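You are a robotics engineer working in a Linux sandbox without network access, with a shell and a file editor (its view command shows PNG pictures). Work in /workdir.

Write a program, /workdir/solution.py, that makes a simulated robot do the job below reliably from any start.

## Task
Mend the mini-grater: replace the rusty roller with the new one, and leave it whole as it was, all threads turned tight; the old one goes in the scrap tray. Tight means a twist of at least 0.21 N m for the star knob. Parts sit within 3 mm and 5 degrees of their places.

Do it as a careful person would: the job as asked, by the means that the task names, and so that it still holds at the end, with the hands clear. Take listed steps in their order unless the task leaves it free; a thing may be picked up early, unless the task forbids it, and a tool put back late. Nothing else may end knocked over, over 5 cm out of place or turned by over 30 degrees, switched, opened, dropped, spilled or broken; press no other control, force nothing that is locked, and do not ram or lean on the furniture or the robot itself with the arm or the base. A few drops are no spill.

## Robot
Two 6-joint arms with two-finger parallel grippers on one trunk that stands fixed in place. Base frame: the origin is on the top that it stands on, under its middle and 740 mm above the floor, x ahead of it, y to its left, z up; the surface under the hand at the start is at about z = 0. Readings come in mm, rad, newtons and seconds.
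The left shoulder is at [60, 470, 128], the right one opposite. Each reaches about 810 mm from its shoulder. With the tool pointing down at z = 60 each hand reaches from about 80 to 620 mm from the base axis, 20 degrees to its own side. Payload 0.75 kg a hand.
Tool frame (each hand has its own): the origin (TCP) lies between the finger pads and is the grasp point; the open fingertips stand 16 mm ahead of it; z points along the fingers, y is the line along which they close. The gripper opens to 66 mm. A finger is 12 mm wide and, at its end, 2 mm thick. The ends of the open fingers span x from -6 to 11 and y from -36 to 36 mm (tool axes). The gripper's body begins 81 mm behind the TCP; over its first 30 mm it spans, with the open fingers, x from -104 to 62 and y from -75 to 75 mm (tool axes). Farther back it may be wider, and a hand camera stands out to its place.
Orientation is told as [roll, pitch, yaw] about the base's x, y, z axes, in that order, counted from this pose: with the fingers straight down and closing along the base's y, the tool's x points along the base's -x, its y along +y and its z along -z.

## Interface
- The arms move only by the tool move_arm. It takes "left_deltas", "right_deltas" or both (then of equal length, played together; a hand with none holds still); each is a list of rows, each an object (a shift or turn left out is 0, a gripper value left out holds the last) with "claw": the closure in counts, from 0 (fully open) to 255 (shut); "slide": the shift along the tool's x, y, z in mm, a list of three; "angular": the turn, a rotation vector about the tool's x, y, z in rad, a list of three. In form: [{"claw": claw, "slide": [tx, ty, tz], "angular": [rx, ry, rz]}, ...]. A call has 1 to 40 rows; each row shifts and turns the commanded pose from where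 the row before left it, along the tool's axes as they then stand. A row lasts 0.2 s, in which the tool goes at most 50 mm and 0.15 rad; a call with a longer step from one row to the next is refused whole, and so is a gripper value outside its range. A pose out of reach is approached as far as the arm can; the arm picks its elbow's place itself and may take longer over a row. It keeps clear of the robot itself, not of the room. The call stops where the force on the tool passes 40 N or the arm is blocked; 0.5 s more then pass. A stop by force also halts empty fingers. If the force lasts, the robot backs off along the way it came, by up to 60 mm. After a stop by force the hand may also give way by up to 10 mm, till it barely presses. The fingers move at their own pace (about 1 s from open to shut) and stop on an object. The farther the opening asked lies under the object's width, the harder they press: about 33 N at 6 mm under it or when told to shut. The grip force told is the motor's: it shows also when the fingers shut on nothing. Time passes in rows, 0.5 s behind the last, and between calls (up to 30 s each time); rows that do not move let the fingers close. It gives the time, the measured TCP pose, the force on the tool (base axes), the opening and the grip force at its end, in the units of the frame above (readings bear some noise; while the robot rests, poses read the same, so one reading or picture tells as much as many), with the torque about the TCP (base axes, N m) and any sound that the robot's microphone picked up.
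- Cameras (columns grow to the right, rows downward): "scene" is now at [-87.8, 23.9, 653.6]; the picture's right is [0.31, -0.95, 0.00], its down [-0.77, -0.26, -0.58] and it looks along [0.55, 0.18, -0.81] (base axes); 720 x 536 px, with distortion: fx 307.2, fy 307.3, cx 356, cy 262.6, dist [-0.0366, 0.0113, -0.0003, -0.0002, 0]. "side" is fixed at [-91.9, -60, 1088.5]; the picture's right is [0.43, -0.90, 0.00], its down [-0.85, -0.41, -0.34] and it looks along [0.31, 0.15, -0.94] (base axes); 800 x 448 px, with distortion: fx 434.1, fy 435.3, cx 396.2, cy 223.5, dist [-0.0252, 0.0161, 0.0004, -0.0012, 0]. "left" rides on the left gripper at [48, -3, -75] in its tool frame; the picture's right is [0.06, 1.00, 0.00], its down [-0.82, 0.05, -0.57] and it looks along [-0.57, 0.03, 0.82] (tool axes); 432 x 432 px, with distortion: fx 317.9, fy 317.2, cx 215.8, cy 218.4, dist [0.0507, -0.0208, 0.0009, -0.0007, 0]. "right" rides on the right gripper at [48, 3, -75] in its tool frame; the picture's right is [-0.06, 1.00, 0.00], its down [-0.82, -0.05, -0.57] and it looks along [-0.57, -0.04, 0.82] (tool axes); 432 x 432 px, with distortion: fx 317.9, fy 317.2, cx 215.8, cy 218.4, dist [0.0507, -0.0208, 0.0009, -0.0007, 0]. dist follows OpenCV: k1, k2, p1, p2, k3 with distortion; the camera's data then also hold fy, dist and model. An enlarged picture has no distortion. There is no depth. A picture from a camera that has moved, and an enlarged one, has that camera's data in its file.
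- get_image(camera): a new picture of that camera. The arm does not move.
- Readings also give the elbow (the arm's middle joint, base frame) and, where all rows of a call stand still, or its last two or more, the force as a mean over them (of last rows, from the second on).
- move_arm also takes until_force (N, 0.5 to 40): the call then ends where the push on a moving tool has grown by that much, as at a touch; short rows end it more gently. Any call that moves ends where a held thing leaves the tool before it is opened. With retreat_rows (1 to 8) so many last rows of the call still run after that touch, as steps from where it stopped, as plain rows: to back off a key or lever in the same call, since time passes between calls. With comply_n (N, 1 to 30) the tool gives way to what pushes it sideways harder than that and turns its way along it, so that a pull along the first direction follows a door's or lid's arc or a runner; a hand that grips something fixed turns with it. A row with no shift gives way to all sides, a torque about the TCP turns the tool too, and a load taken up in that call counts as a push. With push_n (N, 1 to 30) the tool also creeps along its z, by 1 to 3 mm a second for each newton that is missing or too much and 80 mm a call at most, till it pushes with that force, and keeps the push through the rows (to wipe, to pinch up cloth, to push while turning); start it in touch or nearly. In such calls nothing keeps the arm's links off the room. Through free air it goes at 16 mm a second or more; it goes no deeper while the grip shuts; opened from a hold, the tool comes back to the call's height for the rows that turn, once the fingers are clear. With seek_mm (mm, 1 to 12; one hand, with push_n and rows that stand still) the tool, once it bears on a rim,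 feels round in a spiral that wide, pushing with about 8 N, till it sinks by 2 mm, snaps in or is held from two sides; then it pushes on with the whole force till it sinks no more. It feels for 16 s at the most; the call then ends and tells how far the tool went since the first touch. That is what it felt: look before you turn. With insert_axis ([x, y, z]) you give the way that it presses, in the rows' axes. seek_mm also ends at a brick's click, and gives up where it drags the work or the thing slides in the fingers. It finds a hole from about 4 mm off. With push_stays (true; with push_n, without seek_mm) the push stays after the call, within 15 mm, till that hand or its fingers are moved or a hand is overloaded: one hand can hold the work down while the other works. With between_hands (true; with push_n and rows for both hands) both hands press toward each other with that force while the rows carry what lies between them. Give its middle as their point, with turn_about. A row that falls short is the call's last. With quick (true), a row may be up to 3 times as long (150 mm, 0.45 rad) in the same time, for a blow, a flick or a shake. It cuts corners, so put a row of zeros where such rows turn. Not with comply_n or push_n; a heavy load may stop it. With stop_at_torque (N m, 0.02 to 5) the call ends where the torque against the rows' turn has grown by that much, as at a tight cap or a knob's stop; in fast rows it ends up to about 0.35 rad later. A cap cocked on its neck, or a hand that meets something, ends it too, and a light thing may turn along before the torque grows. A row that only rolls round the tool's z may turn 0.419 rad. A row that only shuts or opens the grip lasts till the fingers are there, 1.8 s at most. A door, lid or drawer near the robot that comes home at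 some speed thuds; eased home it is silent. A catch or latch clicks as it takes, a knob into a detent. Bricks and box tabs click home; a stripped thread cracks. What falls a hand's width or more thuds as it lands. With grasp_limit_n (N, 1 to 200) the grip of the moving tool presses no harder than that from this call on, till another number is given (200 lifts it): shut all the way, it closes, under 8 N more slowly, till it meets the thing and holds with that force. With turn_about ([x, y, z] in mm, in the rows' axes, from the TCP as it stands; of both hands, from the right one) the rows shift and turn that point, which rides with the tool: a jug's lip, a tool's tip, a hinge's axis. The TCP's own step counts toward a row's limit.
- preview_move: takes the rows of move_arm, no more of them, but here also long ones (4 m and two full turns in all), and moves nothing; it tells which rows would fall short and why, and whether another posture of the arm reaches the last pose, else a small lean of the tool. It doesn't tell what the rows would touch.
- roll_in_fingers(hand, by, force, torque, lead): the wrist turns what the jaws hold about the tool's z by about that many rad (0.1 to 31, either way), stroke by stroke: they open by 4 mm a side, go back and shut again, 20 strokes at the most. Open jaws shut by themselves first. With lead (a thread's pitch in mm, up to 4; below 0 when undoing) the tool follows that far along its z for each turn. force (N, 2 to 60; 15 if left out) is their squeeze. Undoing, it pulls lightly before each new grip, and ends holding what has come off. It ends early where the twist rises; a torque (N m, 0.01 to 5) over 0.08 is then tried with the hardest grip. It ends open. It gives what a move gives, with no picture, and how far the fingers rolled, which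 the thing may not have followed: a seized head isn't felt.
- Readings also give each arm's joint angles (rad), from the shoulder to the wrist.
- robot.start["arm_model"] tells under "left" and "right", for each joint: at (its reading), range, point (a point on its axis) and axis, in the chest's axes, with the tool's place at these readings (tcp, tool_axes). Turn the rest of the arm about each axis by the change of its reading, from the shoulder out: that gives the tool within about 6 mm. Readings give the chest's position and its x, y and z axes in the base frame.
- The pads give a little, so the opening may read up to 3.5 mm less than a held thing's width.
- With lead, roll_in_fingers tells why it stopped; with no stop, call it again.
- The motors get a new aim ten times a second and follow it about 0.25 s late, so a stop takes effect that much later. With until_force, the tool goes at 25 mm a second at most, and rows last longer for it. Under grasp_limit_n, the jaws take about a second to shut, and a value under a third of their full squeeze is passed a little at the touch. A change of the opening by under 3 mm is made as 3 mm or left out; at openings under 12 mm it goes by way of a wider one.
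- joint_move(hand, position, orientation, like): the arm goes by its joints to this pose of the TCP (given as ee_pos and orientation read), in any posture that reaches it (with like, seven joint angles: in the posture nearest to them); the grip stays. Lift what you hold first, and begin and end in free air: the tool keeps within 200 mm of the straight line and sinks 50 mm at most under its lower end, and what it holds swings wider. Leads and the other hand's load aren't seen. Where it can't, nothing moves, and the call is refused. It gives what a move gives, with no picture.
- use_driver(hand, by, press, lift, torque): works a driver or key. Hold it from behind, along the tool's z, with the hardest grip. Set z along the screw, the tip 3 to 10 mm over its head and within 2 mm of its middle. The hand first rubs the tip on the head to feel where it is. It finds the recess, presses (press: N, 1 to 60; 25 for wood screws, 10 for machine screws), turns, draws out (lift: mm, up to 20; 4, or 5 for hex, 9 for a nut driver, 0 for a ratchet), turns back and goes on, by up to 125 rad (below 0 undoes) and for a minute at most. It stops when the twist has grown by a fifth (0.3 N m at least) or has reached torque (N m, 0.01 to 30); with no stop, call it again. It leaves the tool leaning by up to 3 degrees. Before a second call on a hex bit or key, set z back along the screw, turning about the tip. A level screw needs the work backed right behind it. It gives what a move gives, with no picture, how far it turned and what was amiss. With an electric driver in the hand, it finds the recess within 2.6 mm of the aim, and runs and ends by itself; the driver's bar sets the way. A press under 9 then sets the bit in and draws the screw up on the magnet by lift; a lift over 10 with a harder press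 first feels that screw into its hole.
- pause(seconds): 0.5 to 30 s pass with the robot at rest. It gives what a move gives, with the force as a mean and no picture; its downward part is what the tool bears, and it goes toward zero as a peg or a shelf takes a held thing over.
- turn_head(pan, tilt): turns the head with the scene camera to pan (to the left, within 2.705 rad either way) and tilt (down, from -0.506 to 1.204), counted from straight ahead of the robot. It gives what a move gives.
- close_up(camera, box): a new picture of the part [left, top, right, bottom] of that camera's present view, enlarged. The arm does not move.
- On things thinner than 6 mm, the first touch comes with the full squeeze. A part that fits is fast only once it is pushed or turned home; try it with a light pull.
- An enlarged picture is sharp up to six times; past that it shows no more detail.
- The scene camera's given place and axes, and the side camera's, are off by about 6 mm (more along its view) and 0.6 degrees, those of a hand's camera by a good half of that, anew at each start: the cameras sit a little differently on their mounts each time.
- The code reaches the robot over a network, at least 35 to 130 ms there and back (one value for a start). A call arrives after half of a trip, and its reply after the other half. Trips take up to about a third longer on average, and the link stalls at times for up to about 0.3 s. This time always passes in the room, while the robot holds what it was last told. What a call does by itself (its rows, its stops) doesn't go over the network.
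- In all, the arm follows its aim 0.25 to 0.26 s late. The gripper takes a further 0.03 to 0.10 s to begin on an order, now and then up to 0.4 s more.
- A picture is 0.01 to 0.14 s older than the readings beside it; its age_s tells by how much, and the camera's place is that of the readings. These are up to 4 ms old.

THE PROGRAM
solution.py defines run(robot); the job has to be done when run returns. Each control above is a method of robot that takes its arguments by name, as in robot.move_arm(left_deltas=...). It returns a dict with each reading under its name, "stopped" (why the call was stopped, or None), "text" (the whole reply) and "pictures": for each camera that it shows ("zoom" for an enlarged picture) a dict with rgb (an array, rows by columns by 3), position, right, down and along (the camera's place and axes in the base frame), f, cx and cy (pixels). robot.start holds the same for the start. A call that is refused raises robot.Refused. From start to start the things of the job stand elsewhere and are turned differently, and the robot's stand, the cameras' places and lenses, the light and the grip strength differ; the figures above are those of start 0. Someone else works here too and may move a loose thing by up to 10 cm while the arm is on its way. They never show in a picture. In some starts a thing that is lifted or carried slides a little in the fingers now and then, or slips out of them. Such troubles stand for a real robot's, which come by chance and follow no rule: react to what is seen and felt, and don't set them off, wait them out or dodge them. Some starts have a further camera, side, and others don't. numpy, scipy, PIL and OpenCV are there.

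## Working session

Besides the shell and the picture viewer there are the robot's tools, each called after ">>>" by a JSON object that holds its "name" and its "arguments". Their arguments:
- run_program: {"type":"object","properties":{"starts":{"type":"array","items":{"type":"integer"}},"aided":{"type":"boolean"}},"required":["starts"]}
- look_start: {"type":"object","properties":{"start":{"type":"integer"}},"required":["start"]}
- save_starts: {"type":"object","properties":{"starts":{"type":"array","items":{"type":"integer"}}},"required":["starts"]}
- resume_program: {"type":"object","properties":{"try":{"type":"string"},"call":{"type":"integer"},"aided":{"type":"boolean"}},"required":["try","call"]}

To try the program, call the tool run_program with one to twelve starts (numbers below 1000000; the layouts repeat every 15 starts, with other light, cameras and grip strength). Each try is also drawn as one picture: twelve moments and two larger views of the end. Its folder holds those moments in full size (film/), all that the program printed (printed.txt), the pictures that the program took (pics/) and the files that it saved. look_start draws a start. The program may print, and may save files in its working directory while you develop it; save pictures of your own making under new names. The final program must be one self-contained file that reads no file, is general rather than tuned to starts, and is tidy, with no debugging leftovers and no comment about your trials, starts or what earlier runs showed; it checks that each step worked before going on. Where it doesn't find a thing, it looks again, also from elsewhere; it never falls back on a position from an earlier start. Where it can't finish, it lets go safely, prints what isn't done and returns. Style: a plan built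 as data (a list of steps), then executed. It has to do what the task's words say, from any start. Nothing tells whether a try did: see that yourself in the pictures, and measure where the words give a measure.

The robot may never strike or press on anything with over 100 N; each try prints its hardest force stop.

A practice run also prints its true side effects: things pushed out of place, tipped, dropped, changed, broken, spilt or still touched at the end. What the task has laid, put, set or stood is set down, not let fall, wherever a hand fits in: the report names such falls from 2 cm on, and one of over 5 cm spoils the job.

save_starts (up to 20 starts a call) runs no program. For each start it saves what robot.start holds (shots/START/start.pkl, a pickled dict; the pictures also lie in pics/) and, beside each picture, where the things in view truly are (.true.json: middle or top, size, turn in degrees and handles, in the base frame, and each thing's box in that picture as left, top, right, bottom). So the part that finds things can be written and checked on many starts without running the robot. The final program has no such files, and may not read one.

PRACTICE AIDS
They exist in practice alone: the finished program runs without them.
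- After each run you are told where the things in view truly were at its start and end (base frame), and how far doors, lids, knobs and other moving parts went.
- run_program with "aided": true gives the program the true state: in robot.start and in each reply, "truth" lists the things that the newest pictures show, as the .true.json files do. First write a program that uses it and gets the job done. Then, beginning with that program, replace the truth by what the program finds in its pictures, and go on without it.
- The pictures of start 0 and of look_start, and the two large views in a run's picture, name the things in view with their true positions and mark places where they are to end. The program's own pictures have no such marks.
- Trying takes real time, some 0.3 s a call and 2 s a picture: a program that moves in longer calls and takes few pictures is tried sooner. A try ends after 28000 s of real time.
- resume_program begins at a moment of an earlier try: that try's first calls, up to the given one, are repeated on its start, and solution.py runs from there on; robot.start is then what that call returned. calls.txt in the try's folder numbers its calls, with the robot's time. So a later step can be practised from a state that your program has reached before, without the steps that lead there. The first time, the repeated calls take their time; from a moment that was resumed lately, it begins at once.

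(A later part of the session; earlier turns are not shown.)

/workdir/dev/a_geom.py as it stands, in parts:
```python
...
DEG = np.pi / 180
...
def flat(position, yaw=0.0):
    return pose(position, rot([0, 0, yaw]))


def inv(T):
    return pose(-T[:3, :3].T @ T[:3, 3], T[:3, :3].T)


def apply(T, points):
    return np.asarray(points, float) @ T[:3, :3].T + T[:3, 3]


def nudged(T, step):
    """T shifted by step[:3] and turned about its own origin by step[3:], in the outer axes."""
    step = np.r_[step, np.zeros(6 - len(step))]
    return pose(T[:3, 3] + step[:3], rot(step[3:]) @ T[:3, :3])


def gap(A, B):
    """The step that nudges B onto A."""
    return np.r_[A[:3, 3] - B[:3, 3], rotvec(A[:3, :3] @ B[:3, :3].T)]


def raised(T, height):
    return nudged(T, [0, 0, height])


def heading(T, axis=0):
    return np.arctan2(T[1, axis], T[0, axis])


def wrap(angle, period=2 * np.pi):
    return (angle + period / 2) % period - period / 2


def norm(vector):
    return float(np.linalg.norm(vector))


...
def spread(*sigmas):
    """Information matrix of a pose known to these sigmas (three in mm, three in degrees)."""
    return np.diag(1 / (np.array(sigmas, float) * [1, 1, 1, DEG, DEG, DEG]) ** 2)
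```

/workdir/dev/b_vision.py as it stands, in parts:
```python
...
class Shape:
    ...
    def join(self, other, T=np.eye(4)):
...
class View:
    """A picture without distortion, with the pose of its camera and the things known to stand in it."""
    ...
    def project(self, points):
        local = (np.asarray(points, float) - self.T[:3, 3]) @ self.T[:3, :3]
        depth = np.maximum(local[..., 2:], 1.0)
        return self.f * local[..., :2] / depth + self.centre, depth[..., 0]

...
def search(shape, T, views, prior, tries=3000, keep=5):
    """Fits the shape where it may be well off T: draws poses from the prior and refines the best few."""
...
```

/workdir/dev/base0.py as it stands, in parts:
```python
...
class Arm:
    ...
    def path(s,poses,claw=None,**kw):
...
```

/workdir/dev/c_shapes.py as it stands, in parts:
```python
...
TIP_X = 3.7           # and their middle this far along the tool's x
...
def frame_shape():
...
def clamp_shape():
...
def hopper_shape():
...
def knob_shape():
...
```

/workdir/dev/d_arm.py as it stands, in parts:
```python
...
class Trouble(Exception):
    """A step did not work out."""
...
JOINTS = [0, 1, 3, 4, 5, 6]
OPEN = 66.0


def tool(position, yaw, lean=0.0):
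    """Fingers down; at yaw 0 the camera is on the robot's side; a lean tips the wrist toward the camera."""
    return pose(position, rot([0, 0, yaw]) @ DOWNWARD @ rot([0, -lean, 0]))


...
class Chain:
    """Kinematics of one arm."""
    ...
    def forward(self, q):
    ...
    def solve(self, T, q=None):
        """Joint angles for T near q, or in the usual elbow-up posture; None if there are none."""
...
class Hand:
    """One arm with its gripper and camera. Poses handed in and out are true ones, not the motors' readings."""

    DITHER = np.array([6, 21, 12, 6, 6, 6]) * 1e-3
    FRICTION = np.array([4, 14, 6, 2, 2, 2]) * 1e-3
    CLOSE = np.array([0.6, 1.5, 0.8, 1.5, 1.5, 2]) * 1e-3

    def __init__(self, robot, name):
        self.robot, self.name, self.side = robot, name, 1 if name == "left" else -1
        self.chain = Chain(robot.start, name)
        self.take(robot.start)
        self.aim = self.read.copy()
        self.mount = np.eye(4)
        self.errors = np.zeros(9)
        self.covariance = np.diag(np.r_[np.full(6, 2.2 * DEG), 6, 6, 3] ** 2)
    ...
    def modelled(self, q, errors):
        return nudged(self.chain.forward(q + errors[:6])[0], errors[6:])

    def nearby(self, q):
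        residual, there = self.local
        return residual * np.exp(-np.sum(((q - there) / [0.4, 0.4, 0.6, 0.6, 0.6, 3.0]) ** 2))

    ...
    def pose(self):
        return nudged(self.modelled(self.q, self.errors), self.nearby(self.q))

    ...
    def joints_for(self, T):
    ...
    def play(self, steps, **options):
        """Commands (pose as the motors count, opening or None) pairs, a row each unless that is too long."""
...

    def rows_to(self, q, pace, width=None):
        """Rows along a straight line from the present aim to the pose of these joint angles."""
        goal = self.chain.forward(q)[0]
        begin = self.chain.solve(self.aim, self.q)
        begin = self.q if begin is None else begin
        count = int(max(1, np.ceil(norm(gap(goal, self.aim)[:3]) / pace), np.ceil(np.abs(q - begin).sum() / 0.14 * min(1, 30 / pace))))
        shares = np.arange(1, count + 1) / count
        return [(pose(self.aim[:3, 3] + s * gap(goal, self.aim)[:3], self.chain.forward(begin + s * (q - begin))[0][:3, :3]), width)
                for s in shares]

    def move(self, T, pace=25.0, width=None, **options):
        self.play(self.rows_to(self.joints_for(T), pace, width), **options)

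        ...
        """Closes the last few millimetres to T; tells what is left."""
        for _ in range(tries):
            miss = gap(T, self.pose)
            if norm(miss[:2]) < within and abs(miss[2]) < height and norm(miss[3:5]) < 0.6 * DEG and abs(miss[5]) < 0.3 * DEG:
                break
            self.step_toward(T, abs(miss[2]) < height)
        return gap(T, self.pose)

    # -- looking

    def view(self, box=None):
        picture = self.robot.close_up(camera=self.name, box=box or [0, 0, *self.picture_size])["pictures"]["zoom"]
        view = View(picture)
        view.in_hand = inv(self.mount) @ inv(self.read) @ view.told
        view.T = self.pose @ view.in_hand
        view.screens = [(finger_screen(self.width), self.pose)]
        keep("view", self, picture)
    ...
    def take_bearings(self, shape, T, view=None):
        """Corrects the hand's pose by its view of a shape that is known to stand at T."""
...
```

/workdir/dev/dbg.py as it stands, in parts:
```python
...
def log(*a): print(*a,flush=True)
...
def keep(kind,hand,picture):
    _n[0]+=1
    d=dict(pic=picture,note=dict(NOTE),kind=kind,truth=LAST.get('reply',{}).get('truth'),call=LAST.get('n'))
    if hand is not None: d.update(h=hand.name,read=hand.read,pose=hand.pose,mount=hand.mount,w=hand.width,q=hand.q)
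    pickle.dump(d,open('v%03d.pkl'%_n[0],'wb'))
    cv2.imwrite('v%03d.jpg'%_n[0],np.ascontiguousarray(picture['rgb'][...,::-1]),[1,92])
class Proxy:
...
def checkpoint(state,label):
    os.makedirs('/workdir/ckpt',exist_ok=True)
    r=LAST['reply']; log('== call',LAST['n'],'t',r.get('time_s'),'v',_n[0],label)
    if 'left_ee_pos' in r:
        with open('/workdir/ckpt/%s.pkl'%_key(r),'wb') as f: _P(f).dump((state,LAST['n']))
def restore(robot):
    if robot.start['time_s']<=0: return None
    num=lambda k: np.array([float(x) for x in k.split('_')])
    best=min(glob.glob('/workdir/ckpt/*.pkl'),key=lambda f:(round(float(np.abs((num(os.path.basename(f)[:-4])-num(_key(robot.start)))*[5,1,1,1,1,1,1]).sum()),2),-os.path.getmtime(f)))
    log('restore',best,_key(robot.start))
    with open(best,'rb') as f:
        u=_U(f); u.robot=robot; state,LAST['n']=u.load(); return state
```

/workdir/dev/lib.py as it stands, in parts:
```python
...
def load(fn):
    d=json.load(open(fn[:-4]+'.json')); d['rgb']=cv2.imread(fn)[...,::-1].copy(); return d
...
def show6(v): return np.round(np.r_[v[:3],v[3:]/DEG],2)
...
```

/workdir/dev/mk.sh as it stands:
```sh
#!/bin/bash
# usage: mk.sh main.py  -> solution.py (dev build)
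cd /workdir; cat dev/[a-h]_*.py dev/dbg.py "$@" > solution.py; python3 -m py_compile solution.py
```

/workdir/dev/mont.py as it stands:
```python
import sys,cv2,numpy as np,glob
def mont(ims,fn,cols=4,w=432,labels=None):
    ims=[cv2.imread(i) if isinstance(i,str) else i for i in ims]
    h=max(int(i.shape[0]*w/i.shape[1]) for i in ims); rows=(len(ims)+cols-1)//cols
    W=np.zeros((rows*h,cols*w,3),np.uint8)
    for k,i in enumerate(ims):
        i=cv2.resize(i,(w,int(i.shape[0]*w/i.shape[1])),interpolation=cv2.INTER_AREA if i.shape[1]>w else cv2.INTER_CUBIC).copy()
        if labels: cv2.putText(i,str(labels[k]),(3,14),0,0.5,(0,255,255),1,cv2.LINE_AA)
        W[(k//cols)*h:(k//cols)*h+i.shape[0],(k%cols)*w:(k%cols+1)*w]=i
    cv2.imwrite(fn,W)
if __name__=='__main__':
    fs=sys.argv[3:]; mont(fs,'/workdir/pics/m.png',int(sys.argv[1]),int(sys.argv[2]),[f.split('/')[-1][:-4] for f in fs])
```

>>> {"name": "run_program", "arguments": {"starts": [3], "aided": true}}

```text
start 3: the program ran to its end; ended at 142 s after 113 calls; force stops 0; side effects: none; picture: runs/025_start3/film.png
truly, at the start (base frame, mm): new roller middle [220.0, -265.0, 33.0], turned 86.0 degrees; red bearing clamp middle [265.0, -30.0, 86.0], turned -90.0 degrees; steel hopper middle [265.0, -30.0, 128.0], turned -90.0 degrees; star knob middle [265.0, 58.0, 104.0], turned -90.0 degrees; star knob middle [265.0, -118.0, 104.0], turned -90.0 degrees; rusty roller middle [266.0, -30.0, 74.0], turned -90.0 degrees; scrap tray top [245.0, 240.0, 16.0], turned -90.0 degrees; green grater frame middle [307.0, -30.0, 60.0], turned -90.0 degrees; beige work board middle [335.0, -30.0, 6.0], turned -90.0 degrees; scrap tray middle [245.0, 240.0, 25.0], turned -90.0 degrees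; roller rest middle [265.0, -280.0, 29.0], turned -90.0 degrees; grater leaflet middle [635.0, 210.0, 133.0], turned -90.0 degrees
truly, at the end (base frame, mm): new roller middle [220.0, -265.0, 33.0], turned 86.0 degrees; red bearing clamp middle [265.0, -30.0, 86.0], turned -90.0 degrees; steel hopper middle [265.0, -30.0, 128.0], turned -90.0 degrees; star knob middle [265.0, 58.0, 104.0], turned -90.0 degrees; star knob middle [265.0, -118.0, 104.0], turned -90.0 degrees; rusty roller middle [266.0, -30.0, 74.0], turned -90.0 degrees; scrap tray top [245.0, 240.0, 16.0], turned -90.0 degrees; green grater frame middle [307.0, -30.0, 60.0], turned -90.0 degrees; roller rest middle [265.0, -280.0, 29.0], turned -90.0 degrees; beige work board middle [335.0, -30.0, 6.0], turned -90.0 degrees; scrap tray middle [245.0, 240.0, 25.0], turned -90.0 degrees; grater leaflet middle [635.0, 210.0, 133.0], turned -90.0 degrees
```

```bash
cd /workdir; python3 - <<'E'
import numpy as np
np.set_printoptions(precision=2,suppress=True,linewidth=200)
a=np.load('runs/025_start3/leads.npy')
k=a[:,0]; lead=a[:,1:7]; tau=a[:,7:13]; q=a[:,13:19]
for kind in (0,1):
    print(kind)
    for i in np.flatnonzero(k==kind)[::2]: print(lead[i].round(1),tau[i],(q[i]-q[0]).round(1))
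for kind in range(5):
    m=k==kind
    out=[]
    for j in range(6):
        A=np.c_[lead[m,j],np.ones(m.sum())]; c=np.linalg.lstsq(A,tau[m,j],rcond=None)[0]
        out.append('%.3f/%.2f/%.2f'%(c[0],c[1],(tau[m,j]-A@c).std()))
    print(kind,out,'sd tau',tau[m].std(0),'sd q',q[m].std(0))
for i in np.flatnonzero(k>=3)[:16]: print(lead[i].round(1),tau[i])
E
```

```text
0
[  0.2 -12.   -2.4   0.2   0.8   2.2] [-0.17  0.29 -2.13 -0.17 -1.68  0.01] [0. 0. 0. 0. 0. 0.]
[  0.2 -11.5  -2.1   0.2  -0.1   2.2] [-0.12  0.73 -1.72 -0.14 -1.63  0.01] [ 0.1 -0.5 -0.4 -0.   0.8  0.1]
[  0.3 -10.7  -2.4  -0.4   0.3   2.3] [-0.15  0.71 -1.57 -0.14 -1.51  0.02] [-0.1 -1.3 -0.   0.6  0.5 -0.1]
[  0.2 -10.2  -2.4  -0.4  -0.2   2.2] [ 0.06  0.67 -1.32 -0.04 -1.33  0.04] [-0.  -1.7 -0.   0.6  1.  -0. ]
[  0.  -10.   -2.   -0.4  -0.8   2. ] [-0.31  0.78 -1.11 -0.24 -1.24  0.01] [ 0.2 -2.  -0.4  0.6  1.6  0.2]
[ 1.1 -8.6 -2.5 -1.6 -0.1  3.1] [ 0.17  0.33 -1.43  0.02 -1.24 -0.04] [-0.9 -3.4  0.1  1.8  0.9 -0.9]
[ 0.1 -7.5 -2.9 -0.   0.4  2.1] [ 0.01  0.52 -1.02 -0.04 -1.01  0.03] [ 0.1 -4.4  0.5  0.2  0.3  0.1]
[ 0.3 -7.3 -2.6 -0.  -0.1  2.3] [-0.2   0.82 -0.79 -0.16 -1.05  0.02] [-0.1 -4.7  0.2  0.2  0.9 -0. ]
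1
[ 0.7 -6.4 -3.4 -0.  -0.2  2.7] [-0.06  0.57 -0.94 -0.1  -0.99 -0.  ] [-0.5 -5.5  0.9  0.2  1.  -0.5]
[ 1.1 -5.1 -4.7 -1.2  1.5  3.1] [ 0.25  0.59 -0.66  0.09 -0.8   0.03] [-0.9 -6.8  2.3  1.4 -0.7 -0.9]
[ 1.1 -5.1 -4.4 -1.2  1.1  3.1] [ 0.06  0.63 -0.71 -0.01 -0.85  0.03] [-0.9 -6.8  2.   1.4 -0.4 -0.9]
[ 1.3 -4.8 -4.1 -1.2  0.5  3.3] [ 0.01  0.29 -0.96 -0.05 -0.84  0.02] [-1.1 -7.1  1.7  1.4  0.2 -1.1]
[ 1.3 -4.8 -3.8 -1.2  0.2  3.3] [ 0.16  0.45 -0.85  0.04 -0.87  0.02] [-1.1 -7.1  1.4  1.4  0.6 -1.1]
[ 0.2 -5.  -2.8 -1.2 -0.5  2.2] [-0.07  0.6  -0.78 -0.09 -0.89  0.01] [-0.  -6.9  0.4  1.4  1.3 -0. ]
[ 0.2 -5.  -2.5 -1.2 -0.9  2.2] [-0.06  0.58 -0.68 -0.07 -0.82 -0.03] [-0.  -6.9  0.1  1.4  1.6 -0. ]
[ 0.  -3.1 -4.7 -0.8  2.2  2. ] [ 0.15  0.35 -0.84  0.03 -0.83  0.02] [ 0.2 -8.8  2.3  1.  -1.5  0.2]
0 ['0.246/-0.07/0.17', '0.011/0.67/0.15', '-0.215/-1.96/0.32', '-0.072/-0.09/0.09', '-0.068/-1.32/0.20', '-0.036/0.09/0.02'] sd tau [0.18 0.16 0.33 0.1  0.2  0.02] sd q [0.29 1.63 0.43 0.57 0.49 0.3 ]
1 ['0.051/0.00/0.14', '-0.031/0.33/0.14', '0.023/-0.71/0.19', '0.000/-0.03/0.07', '0.002/-0.85/0.12', '-0.000/0.01/0.02'] sd tau [0.14 0.14 0.19 0.07 0.12 0.02] sd q [0.46 0.77 0.67 0.54 0.84 0.46]
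2 ['-0.020/0.02/0.30', '-0.024/0.19/0.84', '-0.276/0.48/1.66', '-0.019/-0.03/0.12', '-0.141/-0.44/0.96', '-0.005/0.02/0.02'] sd tau [0.31 0.85 2.01 0.13 1.05 0.03] sd q [0.95 0.46 2.1  1.06 2.76 1.36]
3 ['0.010/-0.25/0.25', '-0.035/-1.24/0.32', '0.010/-2.91/0.59', '-0.013/-0.22/0.12', '-0.029/-1.68/0.38', '-0.003/-0.02/0.02'] sd tau [0.25 0.33 0.59 0.13 0.39 0.03] sd q [1.99 0.85 4.66 1.98 3.04 3.68]
4 ['0.032/-0.28/0.19', '0.018/-0.83/0.39', '0.007/-2.24/0.68', '-0.031/-0.19/0.09', '-0.028/-1.39/0.38', '0.001/-0.03/0.02'] sd tau [0.2  0.39 0.68 0.11 0.39 0.02] sd q [2.07 1.05 4.69 1.94 3.23 3.83]
[ 3.6 -1.3  9.4 -0.9  1.3  7.5] [-0.16 -1.12 -2.97 -0.23 -1.83 -0.06]
[ 3.2 -2.1  9.2 -1.3 -0.5  7.1] [-0.17 -0.72 -2.43 -0.2  -1.55 -0.04]
[ 1.4 -2.5 14.3  3.9 -3.8  5.3] [-0.51 -1.42 -2.98 -0.42 -1.66 -0.09]
[ 1.6 -2.7 13.3  2.9 -4.6  7.5] [-0.04 -1.15 -2.65 -0.14 -1.51 -0.03]
[ 5.1 -2.7  1.6 -3.3  3.6 10. ] [-0.33 -0.76 -3.82 -0.26 -2.66 -0.03]
[ 5.  -3.4  2.  -3.7  1.2  9.9] [ 0.06 -0.74 -3.44 -0.07 -2.34 -0.01]
[ 2.6 -1.6 14.7  3.  -0.8  8.4] [-0.34 -1.21 -2.48 -0.28 -1.46 -0.02]
[ 2.3 -2.6 14.7  2.7 -2.6  8.2] [-0.61 -0.99 -2.26 -0.42 -1.38  0.01]
[ 1.6 -2.2 11.3  2.3 -2.3  7.4] [-0.26 -1.05 -2.78 -0.29 -1.76 -0.02]
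[ 2.1 -1.3  9.2  0.8 -0.9  9.9] [-0.29 -0.75 -2.2  -0.21 -1.5  -0.03]
[ 2.3 -1.3  8.4 -0.8  2.3  1.2] [-0.03 -1.25 -2.75 -0.13 -1.63 -0.01]
[ 1.5 -0.9  6.9  0.4  1.8  0.4] [ 0.13 -0.47 -1.55 -0.01 -1.17  0.01]
[ 3.7 -1.   8.3 -2.8  3.   3.6] [-0.4  -0.79 -2.12 -0.3  -1.45 -0.06]
[ 4.  -1.2  8.  -4.   0.2  3.9] [ 0.07 -0.01 -0.87 -0.1  -0.91 -0.04]
[ 1.8 -1.3 17.6  2.  -2.4  2.5] [ 0.05 -1.43 -2.7  -0.06 -1.47 -0.  ]
[ 2.2 -2.1 16.5  1.6 -3.2  2. ] [-0.35 -1.57 -2.67 -0.3  -1.32 -0.02]
```

```bash
cd /workdir; python3 - <<'E'
import sys; sys.path.insert(0,'dev')
from lib import *
a=np.load('runs/025_start3/leads.npy')
k=a[:,0]; lead=a[:,1:7]; q=a[:,13:19]/1e3
st=pickle.load(open('shots/3/start.pkl','rb')); c=Chain(st,'right')
print(c.points, c.axes, c.tcp)
T0=c.forward(q[0])[0]
g=np.array([show6(gap(c.forward(x)[0],T0)) for x in q])
for i in np.flatnonzero(k==3): print(g[i],lead[i].round(1),a[i,19:22])
print()
for i in np.flatnonzero(k==2)[:14]: print(g[i],lead[i].round(1),a[i,19:22])
E
```

```text
[[  60.1 -470.    80.1]
 [  60.1 -470.   128.1]
 [ 127.5 -354.3  403.1]
 [ 220.7 -194.5  479. ]
 [ 267.3 -114.6  517. ]
 [ 266.6 -115.4  412.2]] [[ 0.    0.    1.  ]
 [-0.86  0.5   0.  ]
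 [-0.86  0.5   0.  ]
 [ 0.47  0.8   0.38]
 [-0.86  0.5   0.  ]
 [-0.01 -0.01 -1.  ]] [[  -1.     -0.     -0.01  265.9 ]
 [  -0.      1.     -0.01 -116.3 ]
 [   0.01   -0.01   -1.    317.2 ]
 [   0.      0.      0.      1.  ]]
[ 1.8   0.5   7.8   1.09 -0.75  0.11] [ 3.6 -1.3  9.4 -0.9  1.3  7.5] [5.  5.7 3.9]
[ 1.9   0.5   8.8   0.86 -0.92  0.11] [ 1.4 -2.5 14.3  3.9 -3.8  5.3] [5.3 4.5 4.5]
[ 1.3  -0.3   4.9   0.86 -0.4   0.17] [ 5.1 -2.7  1.6 -3.3  3.6 10. ] [7.8 8.8 3.9]
[ 2.5   0.8   9.3   1.09 -1.03  0.22] [ 2.6 -1.6 14.7  3.  -0.8  8.4] [4.  3.8 3.5]
[ 1.5   0.4   8.    0.86 -0.8   0.22] [ 1.6 -2.2 11.3  2.3 -2.3  7.4] [4.8 5.2 3.5]
[ 1.4   0.8   7.5   1.09 -0.75 -0.18] [ 2.3 -1.3  8.4 -0.8  2.3  1.2] [3.9 5.  3.8]
[ 1.6   0.8   7.6   1.2  -0.69 -0.12] [ 3.7 -1.   8.3 -2.8  3.   3.6] [4.1 3.5 2.3]
[ 2.2   1.3  10.3   1.2  -1.03 -0.07] [ 1.8 -1.3 17.6  2.  -2.4  2.5] [3.3 4.6 4.2]
[ 0.4   1.2   9.7   0.97 -0.81 -0.24] [-1.4 -1.1 15.5  1.3 -6.  -3.5] [4.4 4.6 4.5]
[ 1.2   1.1   9.8   1.09 -0.81 -0.24] [ 1.  -1.4 16.2  0.1 -4.8 -1.1] [4.9 4.9 4.9]
[ 2.1   0.7   9.4   1.08 -1.04 -0.24] [ 1.8 -0.5 13.6  3.3 -0.8 -0.4] [4.  4.9 5. ]
[ 1.6   0.4   8.    0.86 -0.8  -0.12] [ 1.7 -2.4 11.5  2.4 -2.4  1.6] [4.9 4.9 3.6]
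[ 1.5   0.2   7.6   1.09 -0.63 -0.24] [ 4.2 -0.6  7.9 -2.4  0.9  2.1] [7.5 7.1 4.4]
[ 1.6  -0.1   5.7   0.86 -0.69 -0.12] [ 3.3 -1.8  3.1  0.8  4.3  3.2] [6.2 8.6 3.9]
[ 1.4   0.5   7.3   1.09 -0.81 -0.12] [ 2.4 -0.   6.1 -0.   3.9  2.2] [5.5 6.1 4.2]
[ 1.   -0.9   6.    0.8  -0.52 -0.12] [ 4.2 -0.1  2.  -1.   1.1  4.2] [ 1.6  1.9 -0.1]
[ 0.6   0.5   7.1   0.97 -0.69 -0.12] [ 0.9 -0.3  5.8 -0.4  1.7  0.8] [5.4 6.  4.8]
[ 1.9   0.5   9.2   1.2  -0.8  -0.01] [ 4.  -0.  12.4 -1.3 -0.8  5.9] [2.7 4.3 3.6]
[ 2.7   0.4   8.4   1.26 -0.86 -0.01] [ 5.7 -0.4 10.2 -1.1  3.2  7.5] [2.3 3.7 3.8]
[ 3.5  -0.2   8.    1.2  -0.86 -0.01] [ 8.  -1.   9.6 -0.6  3.5  9.8] [3.9 3.9 4.2]
[ 3.   -0.4   7.5   1.09 -0.8  -0.01] [ 7.  -0.9  7.9 -0.2  3.   8.9] [5.5 6.  4.5]
[ 2.5   0.5   9.8   1.2  -1.15  0.1 ] [ 2.8  1.2 12.8  3.5  1.3  6.6] [3.9 2.  3.4]
[ 1.9   1.1  10.8   1.15 -1.03  0.1 ] [ 1.2 -0.7 18.6  2.5 -4.7  5. ] [3.3 4.9 3.5]
[ 2.    0.9   9.4   1.15 -0.92  0.22] [ 2.5 -1.1 14.4  0.8 -1.4  8.4] [4.9 4.9 4.1]
[ 2.4   0.4   9.9   1.09 -0.92  0.22] [ 3.8 -1.1 16.2  1.4 -3.9  9.6] [4.7 4.4 4.5]

[-0.8  -0.6   2.8   0.4  -0.23 -0.  ] [ 0.2 -3.9 -2.1 -0.6  1.1  2.7] [2.6 3.1 1.1]
[-0.9  -0.6   2.9   0.4  -0.23 -0.  ] [ 1.6  2.8 -7.5 -3.3  0.7  1.9] [-0.2 -0.6  0.2]
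[ 0.3  -0.6   4.6   0.46 -0.34 -0.  ] [-1.5 -5.3 -2.5 -1.3 -3.1  3.1] [-4.2 -5.8 -7.4]
[ 0.3  -0.2   4.7   0.57 -0.34 -0.  ] [ 2.3  2.2  2.3  1.7 -2.1  4.4] [-1.  -0.7 -1.1]
[-0.2  -0.    4.5   0.57 -0.34  0.11] [ 1.7 -3.  -1.5 -2.9 -0.9  4.8] [ 1.8  1.8 -0.3]
[-0.2  -0.    4.7   0.57 -0.34  0.11] [-1.  -4.8  1.5  0.1 -0.2  5.1] [ 1.   0.1 -1.4]
[-0.5   0.1   4.7   0.57 -0.23 -0.12] [-0.5 -4.8  5.9  0.4 -4.5  3.5] [2.5 3.5 2. ]
[-1.2  -1.    4.6   0.34 -0.   -0.11] [ 3.   1.3  2.7 -4.  -4.1  5. ] [-2.4 -3.7 -4.2]
[-1.3  -0.9   4.7   0.34 -0.   -0.11] [ 3.3  4.4  3.5 -5.8 -7.4  2.1] [-3.2 -5.6 -2.8]
[-1.1  -0.9   4.7   0.29 -0.12 -0.12] [-1.7 -1.2  4.   0.2 -9.4 -1.3] [-0.1 -0.4  0.2]
[-1.   -1.    4.8   0.34 -0.12 -0.12] [  0.1 -10.    8.7  -2.8  -5.7   0.2] [3.1 4.1 0. ]
[-0.5  -0.2   4.9   0.57 -0.29 -0.12] [ 2.7  5.2  4.3 -6.2 -1.5  1.8] [-2.5 -2.7 -1.1]
[-0.6  -0.7   5.    0.4  -0.23 -0.12] [ 2.  -7.  10.1 -3.4 -6.5  2.4] [3.5 3.5 2.3]
[-0.5   0.    4.9   0.63 -0.35 -0.12] [ 0.2  9.7  2.  -2.8 -0.9 -2.1] [-2.  -0.6  1.2]
```

```bash
cd /workdir; cat > dev/x3.py <<'E'
def run(robot):
    robot=Proxy(robot); rng=np.random.default_rng(0)
    H={n:Hand(robot,n) for n in ('left','right')}
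    for h in H.values(): h.move(tool([300,h.side*330,280],-h.side*30*DEG))
    h=H['right']
    T=tool([300,-150,215],90*DEG); h.move(T)
    h.play([(h.chain.forward(h.q+[0,-.01,0,0,0,0])[0],None)]*3); robot.pause(seconds=30); robot.pause(seconds=30)
    a=h.aim.copy()
    for kind,step,n in (('z',.02,1),('z',.1,1),('z',.3,1),('z',1,1),('z',1,4),('z',3,1),('yaw',.003,1),('yaw',.3,1)):
        F=[];P=[]
        for i in range(20):
            d=np.zeros(6); d[2 if kind=='z' else 5]=step*(i%2)
            b=h.aim.copy(); e=gap(nudged(a,d),b)
            h.play([(nudged(b,e*(k+1)/n),None) for k in range(n)]); F.append(h.force); P.append(show6(gap(h.read,a)))
        F=np.array(F);P=np.array(P)
        log(kind,step,n,'dF',(F[1::2]-F[::2]).mean(0),'sdF',np.diff(F[::2],axis=0).std(0)/1.41,'sdP',np.diff(P[::2],axis=0).std(0)/1.41)
E
dev/mk.sh dev/x3.py
```

```text
(no output)
```

>>> {"name": "run_program", "arguments": {"starts": [3], "aided": true}}

```text
start 3: the program ran to its end; ended at 221 s after 166 calls; force stops 0; side effects: none; picture: runs/026_start3/film.png
truly, at the start (base frame, mm): new roller middle [220.0, -265.0, 33.0], turned 86.0 degrees; red bearing clamp middle [265.0, -30.0, 86.0], turned -90.0 degrees; steel hopper middle [265.0, -30.0, 128.0], turned -90.0 degrees; star knob middle [265.0, 58.0, 104.0], turned -90.0 degrees; star knob middle [265.0, -118.0, 104.0], turned -90.0 degrees; rusty roller middle [266.0, -30.0, 74.0], turned -90.0 degrees; scrap tray top [245.0, 240.0, 16.0], turned -90.0 degrees; green grater frame middle [307.0, -30.0, 60.0], turned -90.0 degrees; beige work board middle [335.0, -30.0, 6.0], turned -90.0 degrees; scrap tray middle [245.0, 240.0, 25.0], turned -90.0 degrees; roller rest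 middle [265.0, -280.0, 29.0], turned -90.0 degrees; grater leaflet middle [635.0, 210.0, 133.0], turned -90.0 degrees
truly, at the end (base frame, mm): new roller middle [220.0, -265.0, 33.0], turned 86.0 degrees; red bearing clamp middle [265.0, -30.0, 86.0], turned -90.0 degrees; steel hopper middle [265.0, -30.0, 128.0], turned -90.0 degrees; star knob middle [265.0, 58.0, 104.0], turned -90.0 degrees; star knob middle [265.0, -118.0, 104.0], turned -90.0 degrees; rusty roller middle [266.0, -30.0, 74.0], turned -90.0 degrees; scrap tray top [245.0, 240.0, 16.0], turned -90.0 degrees; green grater frame middle [307.0, -30.0, 60.0], turned -90.0 degrees; roller rest middle [265.0, -280.0, 29.0], turned -90.0 degrees; beige work board middle [335.0, -30.0, 6.0], turned -90.0 degrees; scrap tray middle [245.0, 240.0, 25.0], turned -90.0 degrees; grater leaflet middle [635.0, 210.0, 133.0], turned -90.0 degrees
z 0.02 1 dF [ 0.48 -0.06  0.24] sdF [0.43 0.55 0.39] sdP [0.02 0.   0.04 0.02 0.   0.  ]
z 0.1 1 dF [-0.06  0.05 -0.08] sdF [1.14 1.08 1.21] sdP [0.07 0.07 0.1  0.03 0.03 0.  ]
z 0.3 1 dF [ 0.39  0.25 -0.02] sdF [1.25 1.84 1.51] sdP [0.02 0.04 0.04 0.   0.   0.  ]
z 1 1 dF [-2.47 -2.62 -3.14] sdF [1.57 2.03 1.69] sdP [0.   0.05 0.06 0.04 0.   0.  ]
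z 1 4 dF [-1.23 -1.11 -1.6 ] sdF [1.37 2.43 1.41] sdP [0.06 0.07 0.07 0.   0.   0.  ]
z 3 1 dF [-5.05 -6.5  -7.9 ] sdF [1.85 1.8  1.91] sdP [0.15 0.19 0.04 0.06 0.04 0.  ]
yaw 0.003 1 dF [ 0.04 -0.19 -0.18] sdF [0.29 0.43 0.39] sdP [0.04 0.03 0.06 0.   0.   0.  ]
yaw 0.3 1 dF [-4.04 -3.66 -3.46] sdF [3.05 3.38 3.08] sdP [0.34 0.13 0.35 0.04 0.1  0.17]
```

```bash
cd /workdir; python3 - <<'E'
s=open('dev/d_arm.py').read()
s=s.replace('''    DITHER = np.array([6, 21, 12, 6, 6, 6]) * 1e-3
    FRICTION = np.array([4, 14, 6, 2, 2, 2]) * 1e-3
    CLOSE = np.array([0.6, 1.5, 0.8, 1.5, 1.5, 2]) * 1e-3
''','''    FRICTION = np.array([2.5, 6, 7, 4, 3, 3]) * 1e-3
''')
old=s[s.index("    def rows_to("):s.index("    # -- looking")]
new='''    def aim_for(self, q, way):
        """The joints' aim that brings them to q, each moving the given way (0: resting within its friction)."""
        lead = way * self.FRICTION
        lead[1] += (way[1] - 1) / 2 * max(0.0, norm((self.chain.forward(q)[0][:3, 3] - self.chain.shoulder)[:2]) / 12000 - 0.006)
        return q + lead

    def steer(self, q, way, pace=25.0, width=None, trust=0.5):
        """Takes the joints to q with the tool on a straight line; what is left over corrects the idea of the aim."""
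        end = self.aim_for(q, way)
        begin = self.chain.solve(self.aim, self.q)
        begin = self.q if begin is None else begin
        shift = gap(self.chain.forward(end)[0], self.aim)[:3]
        count = int(max(1, np.ceil(norm(shift) / pace), np.ceil(np.abs(end - begin).max() / 0.13)))
        self.play([(pose(self.aim[:3, 3] + s * shift, self.chain.forward(begin + s * (end - begin))[0][:3, :3]), width)
                   for s in np.arange(1, count + 1) / count])
        miss = gap(self.read, self.chain.forward(q)[0])
        if not self.stopped and norm(miss[:3]) < 15:
            self.aim = nudged(self.aim, trust * miss)

    def move(self, T, pace=25.0, width=None, within=8.0):
        """Goes to T through free air."""
        for _ in range(4):
            q = self.joints_for(T)
            there, jacobian = self.chain.forward(q)
            final = np.linalg.lstsq(jacobian, gap(there, self.read), rcond=None)[0]
            self.steer(q, np.clip(final / 0.004, -1, 1), pace, width)
            if self.stopped:
                raise Trouble(f"the {self.name} arm was stopped: {self.stopped}")
            if norm(gap(T, self.pose)[:3]) < within:
                return
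        if norm(gap(T, self.pose)[:3]) > 12:
            raise Trouble(f"the {self.name} arm falls short of {np.round(T[:3, 3])}")

    def wait(self, rows=2, width=None, **options):
        self.play([(self.aim, width)] * rows, **options)

    def astray(self, T, point):
        """How far a point of the tool would miss its place at T if the shoulder alone made up the height.

        Gives that step (x, y and three turns) and what each of the other joints does to it."""
        q = self.joints_for(T)
        there, jacobian = self.chain.forward(q)
        jacobian[:3] += np.cross(jacobian[3:].T, there[:3, :3] @ point).T
        jacobian -= np.outer(jacobian[:, 1], jacobian[2] / jacobian[2, 1])
        jacobian = jacobian[[0, 1, 3, 4, 5]]
        return jacobian @ (q - self.q), jacobian

    def line_up(self, T, point=(0, 0, 0), within=0.5, tries=20):
        """Sets all joints but the shoulder for T, so that sinking by the shoulder leads there."""
        scale = within * np.array([1, 1, 1.2 * DEG, 1.2 * DEG, 0.5 * DEG])
        for count in range(tries):
            miss, jacobian = self.astray(T, point)
            miss, jacobian = miss / scale, jacobian / scale[:, None]
            if max(norm(miss[:2]), norm(miss[2:4]), abs(miss[4])) < 1 + count / tries:
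                log("   lined up in", count, miss * scale / [1, 1, DEG, DEG, DEG])
                return True
            options = []
            for joints in SUBSETS:
                step = np.zeros(6)
                step[joints] = np.linalg.lstsq(jacobian[:, joints], miss, rcond=None)[0]
                options.append((np.sum((miss - jacobian @ step) ** 2) + 0.25 * len(joints), step))
            step = min(options, key=lambda option: option[0])[1]
            self.steer(self.q + step, np.sign(step))
        log("   not lined up", miss * scale / [1, 1, DEG, DEG, DEG])
        return False

'''
s=s.replace(old,new).replace('OPEN = 66.0\n','OPEN = 66.0\nSUBSETS = [[joint for k, joint in enumerate((0, 2, 3, 4, 5)) if bits >> k & 1] for bits in range(1, 32)]\n')
open('dev/d_arm.py','w').write(s)
E
cat > dev/x3.py <<'E'
def run(robot):
    robot=Proxy(robot); rng=np.random.default_rng(0)
    H={n:Hand(robot,n) for n in ('left','right')}
    for h in H.values(): h.move(tool([300,h.side*330,280],-h.side*30*DEG))
    for h in H.values():
        for P in ([265,30,205],[265,120,205],[300,300,125]):
            T=tool([P[0],h.side*P[1],P[2]],-h.side*90*DEG); h.move(raised(T,max(20,220-P[2]))); log(h.name,P)
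            for i in range(3):
                h.move(raised(T,25)); a=show6(gap(raised(T,25),h.pose))[:3]; h.move(raised(T,8)); b=show6(gap(raised(T,8),h.pose))[:3]
                h.line_up(T); z=h.pose[2,3]-T[2,3]
                q=h.q.copy(); out=[]
                for k in range(3):
                    q[1]+=0.007; h.steer(q,np.eye(6)[1],trust=0); m=h.astray(T,np.zeros(3))[0]; out+=[m[0],m[1],m[4]/DEG,h.pose[2,3]-T[2,3],h.force[2]]
                log('    ',a,b,'z %.1f'%z,*['| %.1f %.1f %.2f z%.1f F%d'%tuple(out[5*k:5*k+5]) for k in range(3)])
            h.move(raised(T,max(20,220-P[2])))
        h.move(tool([300,h.side*330,280],-h.side*30*DEG))
E
dev/mk.sh dev/x3.py
```

```text
(no output)
```

>>> {"name": "run_program", "arguments": {"starts": [3], "aided": true}}

```text
start 3: the program ran to its end; ended at 141 s after 149 calls; force stops 0; side effects: none; picture: runs/027_start3/film.png
truly, at the start (base frame, mm): new roller middle [220.0, -265.0, 33.0], turned 86.0 degrees; red bearing clamp middle [265.0, -30.0, 86.0], turned -90.0 degrees; steel hopper middle [265.0, -30.0, 128.0], turned -90.0 degrees; star knob middle [265.0, 58.0, 104.0], turned -90.0 degrees; star knob middle [265.0, -118.0, 104.0], turned -90.0 degrees; rusty roller middle [266.0, -30.0, 74.0], turned -90.0 degrees; scrap tray top [245.0, 240.0, 16.0], turned -90.0 degrees; green grater frame middle [307.0, -30.0, 60.0], turned -90.0 degrees; beige work board middle [335.0, -30.0, 6.0], turned -90.0 degrees; scrap tray middle [245.0, 240.0, 25.0], turned -90.0 degrees; roller rest middle [265.0, -280.0, 29.0], turned -90.0 degrees; grater leaflet middle [635.0, 210.0, 133.0], turned -90.0 degrees
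truly, at the end (base frame, mm): new roller middle [220.0, -265.0, 33.0], turned 86.0 degrees; red bearing clamp middle [265.0, -30.0, 86.0], turned -90.0 degrees; steel hopper middle [265.0, -30.0, 128.0], turned -90.0 degrees; star knob middle [265.0, 58.0, 104.0], turned -90.0 degrees; star knob middle [265.0, -118.0, 104.0], turned -90.0 degrees; rusty roller middle [266.0, -30.0, 74.0], turned -90.0 degrees; scrap tray top [245.0, 240.0, 16.0], turned -90.0 degrees; roller rest middle [265.0, -280.0, 29.0], turned -90.0 degrees; scrap tray middle [245.0, 240.0, 25.0], turned -90.0 degrees; green grater frame middle [307.0, -30.0, 60.0], turned -90.0 degrees; grater leaflet middle [635.0, 210.0, 133.0], turned -90.0 degrees; beige work board middle [335.0, -30.0, 6.0], turned -90.0 degrees
z-9.8 F-5
   lined up in 3 [ 0.21 -0.47 -0.13 -0.03 -0.1 ]
     [ 0.9  0.2 -1.9] [ 0.7  1.  -1. ] z 2.0 | -0.0 -0.7 -0.10 z-0.6 F-1 | 0.0 -0.4 -0.11 z-4.7 F-3 | 0.4 -0.8 -0.11 z-8.5 F-5
   lined up in 2 [ 0.01 -0.49  0.05 -0.08  0.01]
     [-0.7  0.7 -1.5] [-0.5 -0.3 -1.8] z 1.9 | 0.2 -0.5 0.13 z-1.1 F5 | -0.2 -0.3 0.07 z-4.5 F2 | 0.2 -0.4 0.06 z-9.1 F-1
left [300, 300, 125]
   lined up in 3 [ 0.21 -0.21 -0.08 -0.24  0.18]
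     [ 0.1 -0.  -1.3] [ 1.3 -0.7  0.2] z 3.3 | 0.0 -0.7 0.18 z1.0 F1 | -0.4 -0.6 0.18 z-1.8 F0 | -0.6 -0.2 0.18 z-3.8 F-1
   lined up in 3 [ 0.31 -0.31  0.03  0.   -0.1 ]
     [0.4 0.5 0.8] [ 0.   0.1 -1. ] z 1.8 | 0.2 -0.4 -0.10 z-0.3 F2 | -0.1 -0.3 -0.10 z-2.5 F1 | 0.1 -0.3 -0.10 z-3.9 F4
   lined up in 2 [ 0.01  0.19  0.1  -0.07  0.12]
     [-0.4  0.   1.3] [-0.6 -1.3 -1.4] z 3.7 | 0.3 0.6 0.18 z2.0 F3 | 0.3 0.9 0.24 z-0.3 F2 | 0.2 1.3 0.30 z-2.3 F5
right [265, 30, 205]
   lined up in 5 [-0.02 -0.47  0.19 -0.09 -0.01]
     [-0.1  0.9  1.8] [ 0.3 -0.2 -5. ] z 1.8 | -0.0 -0.6 -0.01 z-4.3 F5 | 0.3 -0.4 -0.00 z-11.3 F-7 | 0.5 -0.8 -0.00 z-13.1 F-1
   lined up in 4 [-0.14 -0.04 -0.26  0.08 -0.01]
     [-0.7 -1.4  2.7] [-0.3 -0.2 -1.1] z -4.0 | 0.3 0.6 -0.12 z-11.7 F2 | 0.1 0.4 -0.06 z-15.6 F6 | 0.5 1.2 -0.11 z-21.5 F-4
   lined up in 1 [-0.14 -0.19  0.06 -0.03 -0.01]
     [ 0.2  0.6 -2.7] [ 0.1  0.4 -0.8] z 0.6 | -0.3 -0.4 -0.01 z-5.7 F5 | -0.4 -0.6 -0.01 z-11.7 F-5 | -0.6 -1.0 -0.01 z-13.5 F-1
right [265, 120, 205]
   lined up in 2 [ 0.13  0.18  0.09 -0.05 -0.07]
     [0.9 0.7 1.3] [ 0.3  1.3 -0.6] z 0.7 | 0.3 0.2 -0.13 z-2.6 F2 | 0.1 0.1 -0.07 z-6.6 F0 | 0.1 0.2 -0.12 z-10.2 F0
   lined up in 1 [-0.31 -0.14  0.28 -0.04 -0.13]
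     [0.6 1.1 0.3] [-0.5 -0.4  1. ] z -1.0 | -0.4 -0.5 -0.07 z-6.3 F-2 | -0.5 -0.4 -0.06 z-8.2 F0 | -0.2 0.1 -0.11 z-11.9 F-1
   lined up in 1 [ 0.32  0.11 -0.33 -0.02 -0.01]
     [-0.3 -0.6 -0.5] [-0.6  0.5 -0.4] z -1.3 | 0.3 0.1 -0.01 z-4.5 F2 | 0.3 0.0 -0.01 z-7.8 F-1 | 0.1 0.2 -0.01 z-13.1 F-3
right [300, 300, 125]
   lined up in 1 [-0.1  -0.1  -0.23  0.21 -0.01]
     [0.5 0.3 0.7] [0.8 0.8 2. ] z 0.5 | -0.2 -0.0 -0.01 z-1.9 F2 | -0.1 -0.0 -0.01 z-4.3 F0 | -0.2 -0.1 -0.01 z-6.8 F1
   lined up in 3 [-0.29  0.31  0.07  0.26 -0.01]
     [-0.2 -0.3 -0.2] [ 0.1 -0.2 -0.1] z 1.6 | -0.0 -0.4 -0.01 z-0.7 F0 | 0.1 -0.3 -0.01 z-2.7 F0 | 0.1 -0.5 -0.01 z-5.3 F0
   lined up in 1 [0.02 0.31 0.32 0.13 0.04]
     [-0.4 -0.4 -1.1] [ 0.5 -0.4 -0.6] z 2.8 | 0.0 0.5 0.04 z0.4 F3 | -0.4 -0.6 0.10 z-0.9 F5 | -0.3 -0.5 0.11 z-3.5 F1
```

```bash
cd /workdir; python3 - <<'E'
s=open('dev/d_arm.py').read()
old=s[s.index("    def aim_for("):s.index("    def wait(")]
new='''    def aim_for(self, q, way):
        """The aim that brings the joints to q, each moving the given way (0: resting within its friction)."""
        lead = way * self.FRICTION
        lead[1] += (way[1] - 1) / 2 * max(0.0, self.radius(self.chain.forward(q)[0]) / 12000 - 0.006)
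        return self.chain.forward(q + lead)[0]

    def radius(self, T):
        return norm((T[:3, 3] - self.chain.shoulder)[:2])

    def line_to(self, q, pace):
        """Aims that lead the tool on a straight line to the pose of these joint angles."""
        shift = self.chain.forward(q)[0][:3, 3] - self.read[:3, 3]
        turns = np.abs(q - self.q)
        count = int(max(1, np.ceil(norm(shift) / pace), np.ceil(turns[:5].max() / 0.1), np.ceil(turns[5] / 0.14)))
        aims, last = [], self.q
        for share in np.arange(1, count + 1) / count:
            between = self.q + share * (q - self.q)
            here = self.chain.solve(pose(self.read[:3, 3] + share * shift, self.chain.forward(between)[0][:3, :3]), between)
            here = between if here is None else here
            aims.append(self.aim_for(here, np.clip((here - last) * count / 0.004, -1, 1)))
            last = here
        return aims

    def steer(self, aims, q, width=None, trust=0.5):
        """Plays aims that are meant to end at q; what is left over corrects the idea of where the aim lies."""
        self.play([(aim, width) for aim in aims])
        if self.stopped:
            raise Trouble(f"the {self.name} arm was stopped: {self.stopped}")
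        miss = gap(self.read, self.chain.forward(q)[0])
        if norm(miss[:3]) < 15:
            self.aim = nudged(self.aim, trust * miss)

    def go(self, T, pace=25.0, width=None, trust=0.5):
        q = self.joints_for(T)
        self.steer(self.line_to(q, pace), q, width, trust)

    def move(self, T, pace=25.0, width=None, within=6.0):
        """Goes to T through free air."""
        for _ in range(4):
            self.go(T, pace, width)
            if norm(gap(T, self.pose)[:3]) < within:
                return
        if norm(gap(T, self.pose)[:3]) > 12:
            raise Trouble(f"the {self.name} arm falls short of {np.round(T[:3, 3])}")

'''
s=s.replace(old,new)
s=s.replace("            self.steer(self.q + step, np.sign(step))\n","            self.steer([self.aim_for(self.q + step, np.sign(step))], self.q + step)\n")
s=s.replace('''    # -- looking
''','''    def hover(self, T, height):
        """The pose from which the shoulder alone lowers the tool by that height to T."""
        q = self.joints_for(T)
        q[1] -= height / self.radius(T)
        return nudged(self.modelled(q, self.errors), self.nearby(q))

    def sink(self, depth):
        """Lowers the tool by the shoulder alone, which leaves the other joints lined up."""
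        q, way = self.q.copy(), np.eye(6)[1]
        shares = np.arange(1, np.ceil(depth / 3) + 1) / np.ceil(depth / 3)
        self.steer([self.aim_for(q + way * share * depth / self.radius(self.read), way) for share in shares], q, trust=0)

    # -- looking
''')
open('dev/d_arm.py','w').write(s)
E
cat > dev/x7.py <<'E'
def scene(robot,p,half=60):
    v=View(robot.get_image(camera='scene')['pictures']['scene']); u=v.project(p)[0]
    keep('scene',None,robot.close_up(camera='scene',box=[int(u[0]-half),int(u[1]-half*.75),int(u[0]+half),int(u[1]+half*.75)])['pictures']['zoom'])
def st(h,t,T): log(t,show6(gap(h.pose,T)),'w',h.width,'F',h.force,'M',h.moment)
def run(robot):
    robot=Proxy(robot); s=restore(robot); G,H=s['G'],s['H']; h=H['left']
    S=frame_shape().join(clamp_shape(),flat([0,0,81])).join(hopper_shape(),flat([0,0,91])); K=knob_shape()
    h.move(tool([346,165,200],-90*DEG),width=48); P=flat([346,165,12]); Tg=tool([0,0,27],-90*DEG)@flat([-TIP_X,0,0])
    h.move(raised(P@Tg,35)); v=h.view([110,110,330,330])
    f=search(K,P,[v],spread(4,4,2,.5,.5,20)); log(f.score,show6(gap(f.T,P)))
    P=flat(f.T[:3,3],wrap(heading(f.T),60*DEG)); T=P@flat([0,0,0],30*DEG)@Tg
    h.move(raised(T,20),within=1.5); h.move(T,5,within=2); st(h,'at',T); h.wait(2,0); st(h,'grip',T)
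    grip=inv(h.pose)@P; h.move(raised(T,30),8); v=h.view([130,130,310,310]); f=search(K,h.pose@grip,[v],spread(1.5,1.5,1.5,2,2,8)); grip=inv(h.pose)@f.T; log(f.score,show6(gap(grip,pose([TIP_X,0,27],np.diag([1,-1,-1.])))))
    h.move(raised(h.pose,100))
    T=G@tool([0,88,126.5],-120*DEG); 
    def aim(z):
        k=T@grip; want=flat(apply(G,[0,88,z]),heading(k)); return want@inv(grip)
    h.move(raised(aim(108),25)); v=h.view(); v.screens.append((K,h.pose@grip)); h.take_bearings(S,G,v)
    A=aim(104); h.move(h.hover(A,13),8); h.line_up(A,grip[:3,3]); v=h.view(); v.screens.append((K,h.pose@grip)); h.take_bearings(S,G,v); h.line_up(A,grip[:3,3]); A=aim(99.5); st(h,'hover',A)
    h.sink(h.pose[2,3]-A[2,3]-2); st(h,'sunk',A)
    for d in (6,10): h.sink(d); st(h,'sunk',A)
    h.view(); scene(robot,apply(G,[0,88,110]),30); checkpoint(s,'on')
    axis=apply(G,[0,88,0]); 
    def at(yaw,z): return G@tool([0,88,z],yaw)@flat([-TIP_X,0,0])
    z=h.pose[2,3]
    for i in range(44):
        a=h.aim.copy(); piv=pose([TIP_X,0,0]); out=[]
        if i<33:
            h.play([(a@piv@flat([0,0,0],k*20*DEG)@inv(piv),None) for k in (1,2,3)]); out.append(h.moment[2])
        else:
            for k in range(1,21):
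                h.play([(a@piv@flat([0,0,0],k*3*DEG)@inv(piv),None)]); out.append((h.moment[2],round(gap(h.aim,h.read)[5]/DEG,1)))
                if abs(h.moment[2])>0.4: break
        if i<3 or i%6==0 or i>=33: log(i,h.pose[:3,3],h.width,h.force,out)
        if abs(h.moment[2])>0.4: break
        h.wait(1,44); z-=1.1/6*(i>0); h.move(at(-60*DEG,z),within=2.5); h.wait(1,0)
    h.wait(2,44); h.move(raised(h.pose,40)); h.view()
E
sed -i 's/T=G@tool(\[0,88,126.5\],-120\*DEG)/T=G@tool([0,88,126.5],-60*DEG)/' dev/x7.py; dev/mk.sh dev/x7.py; grep -n "" runs/016_start0/calls.txt | sed -n '440,450p' | cut -c1-150
```

```text
440:440 678.5 s move_arm
441:441 678.6 s close_up
442:442 681.7 s move_arm
443:443 682.8 s move_arm
444:444 682.9 s close_up
445:445 684.7 s move_arm
446:446 688.6 s move_arm
```

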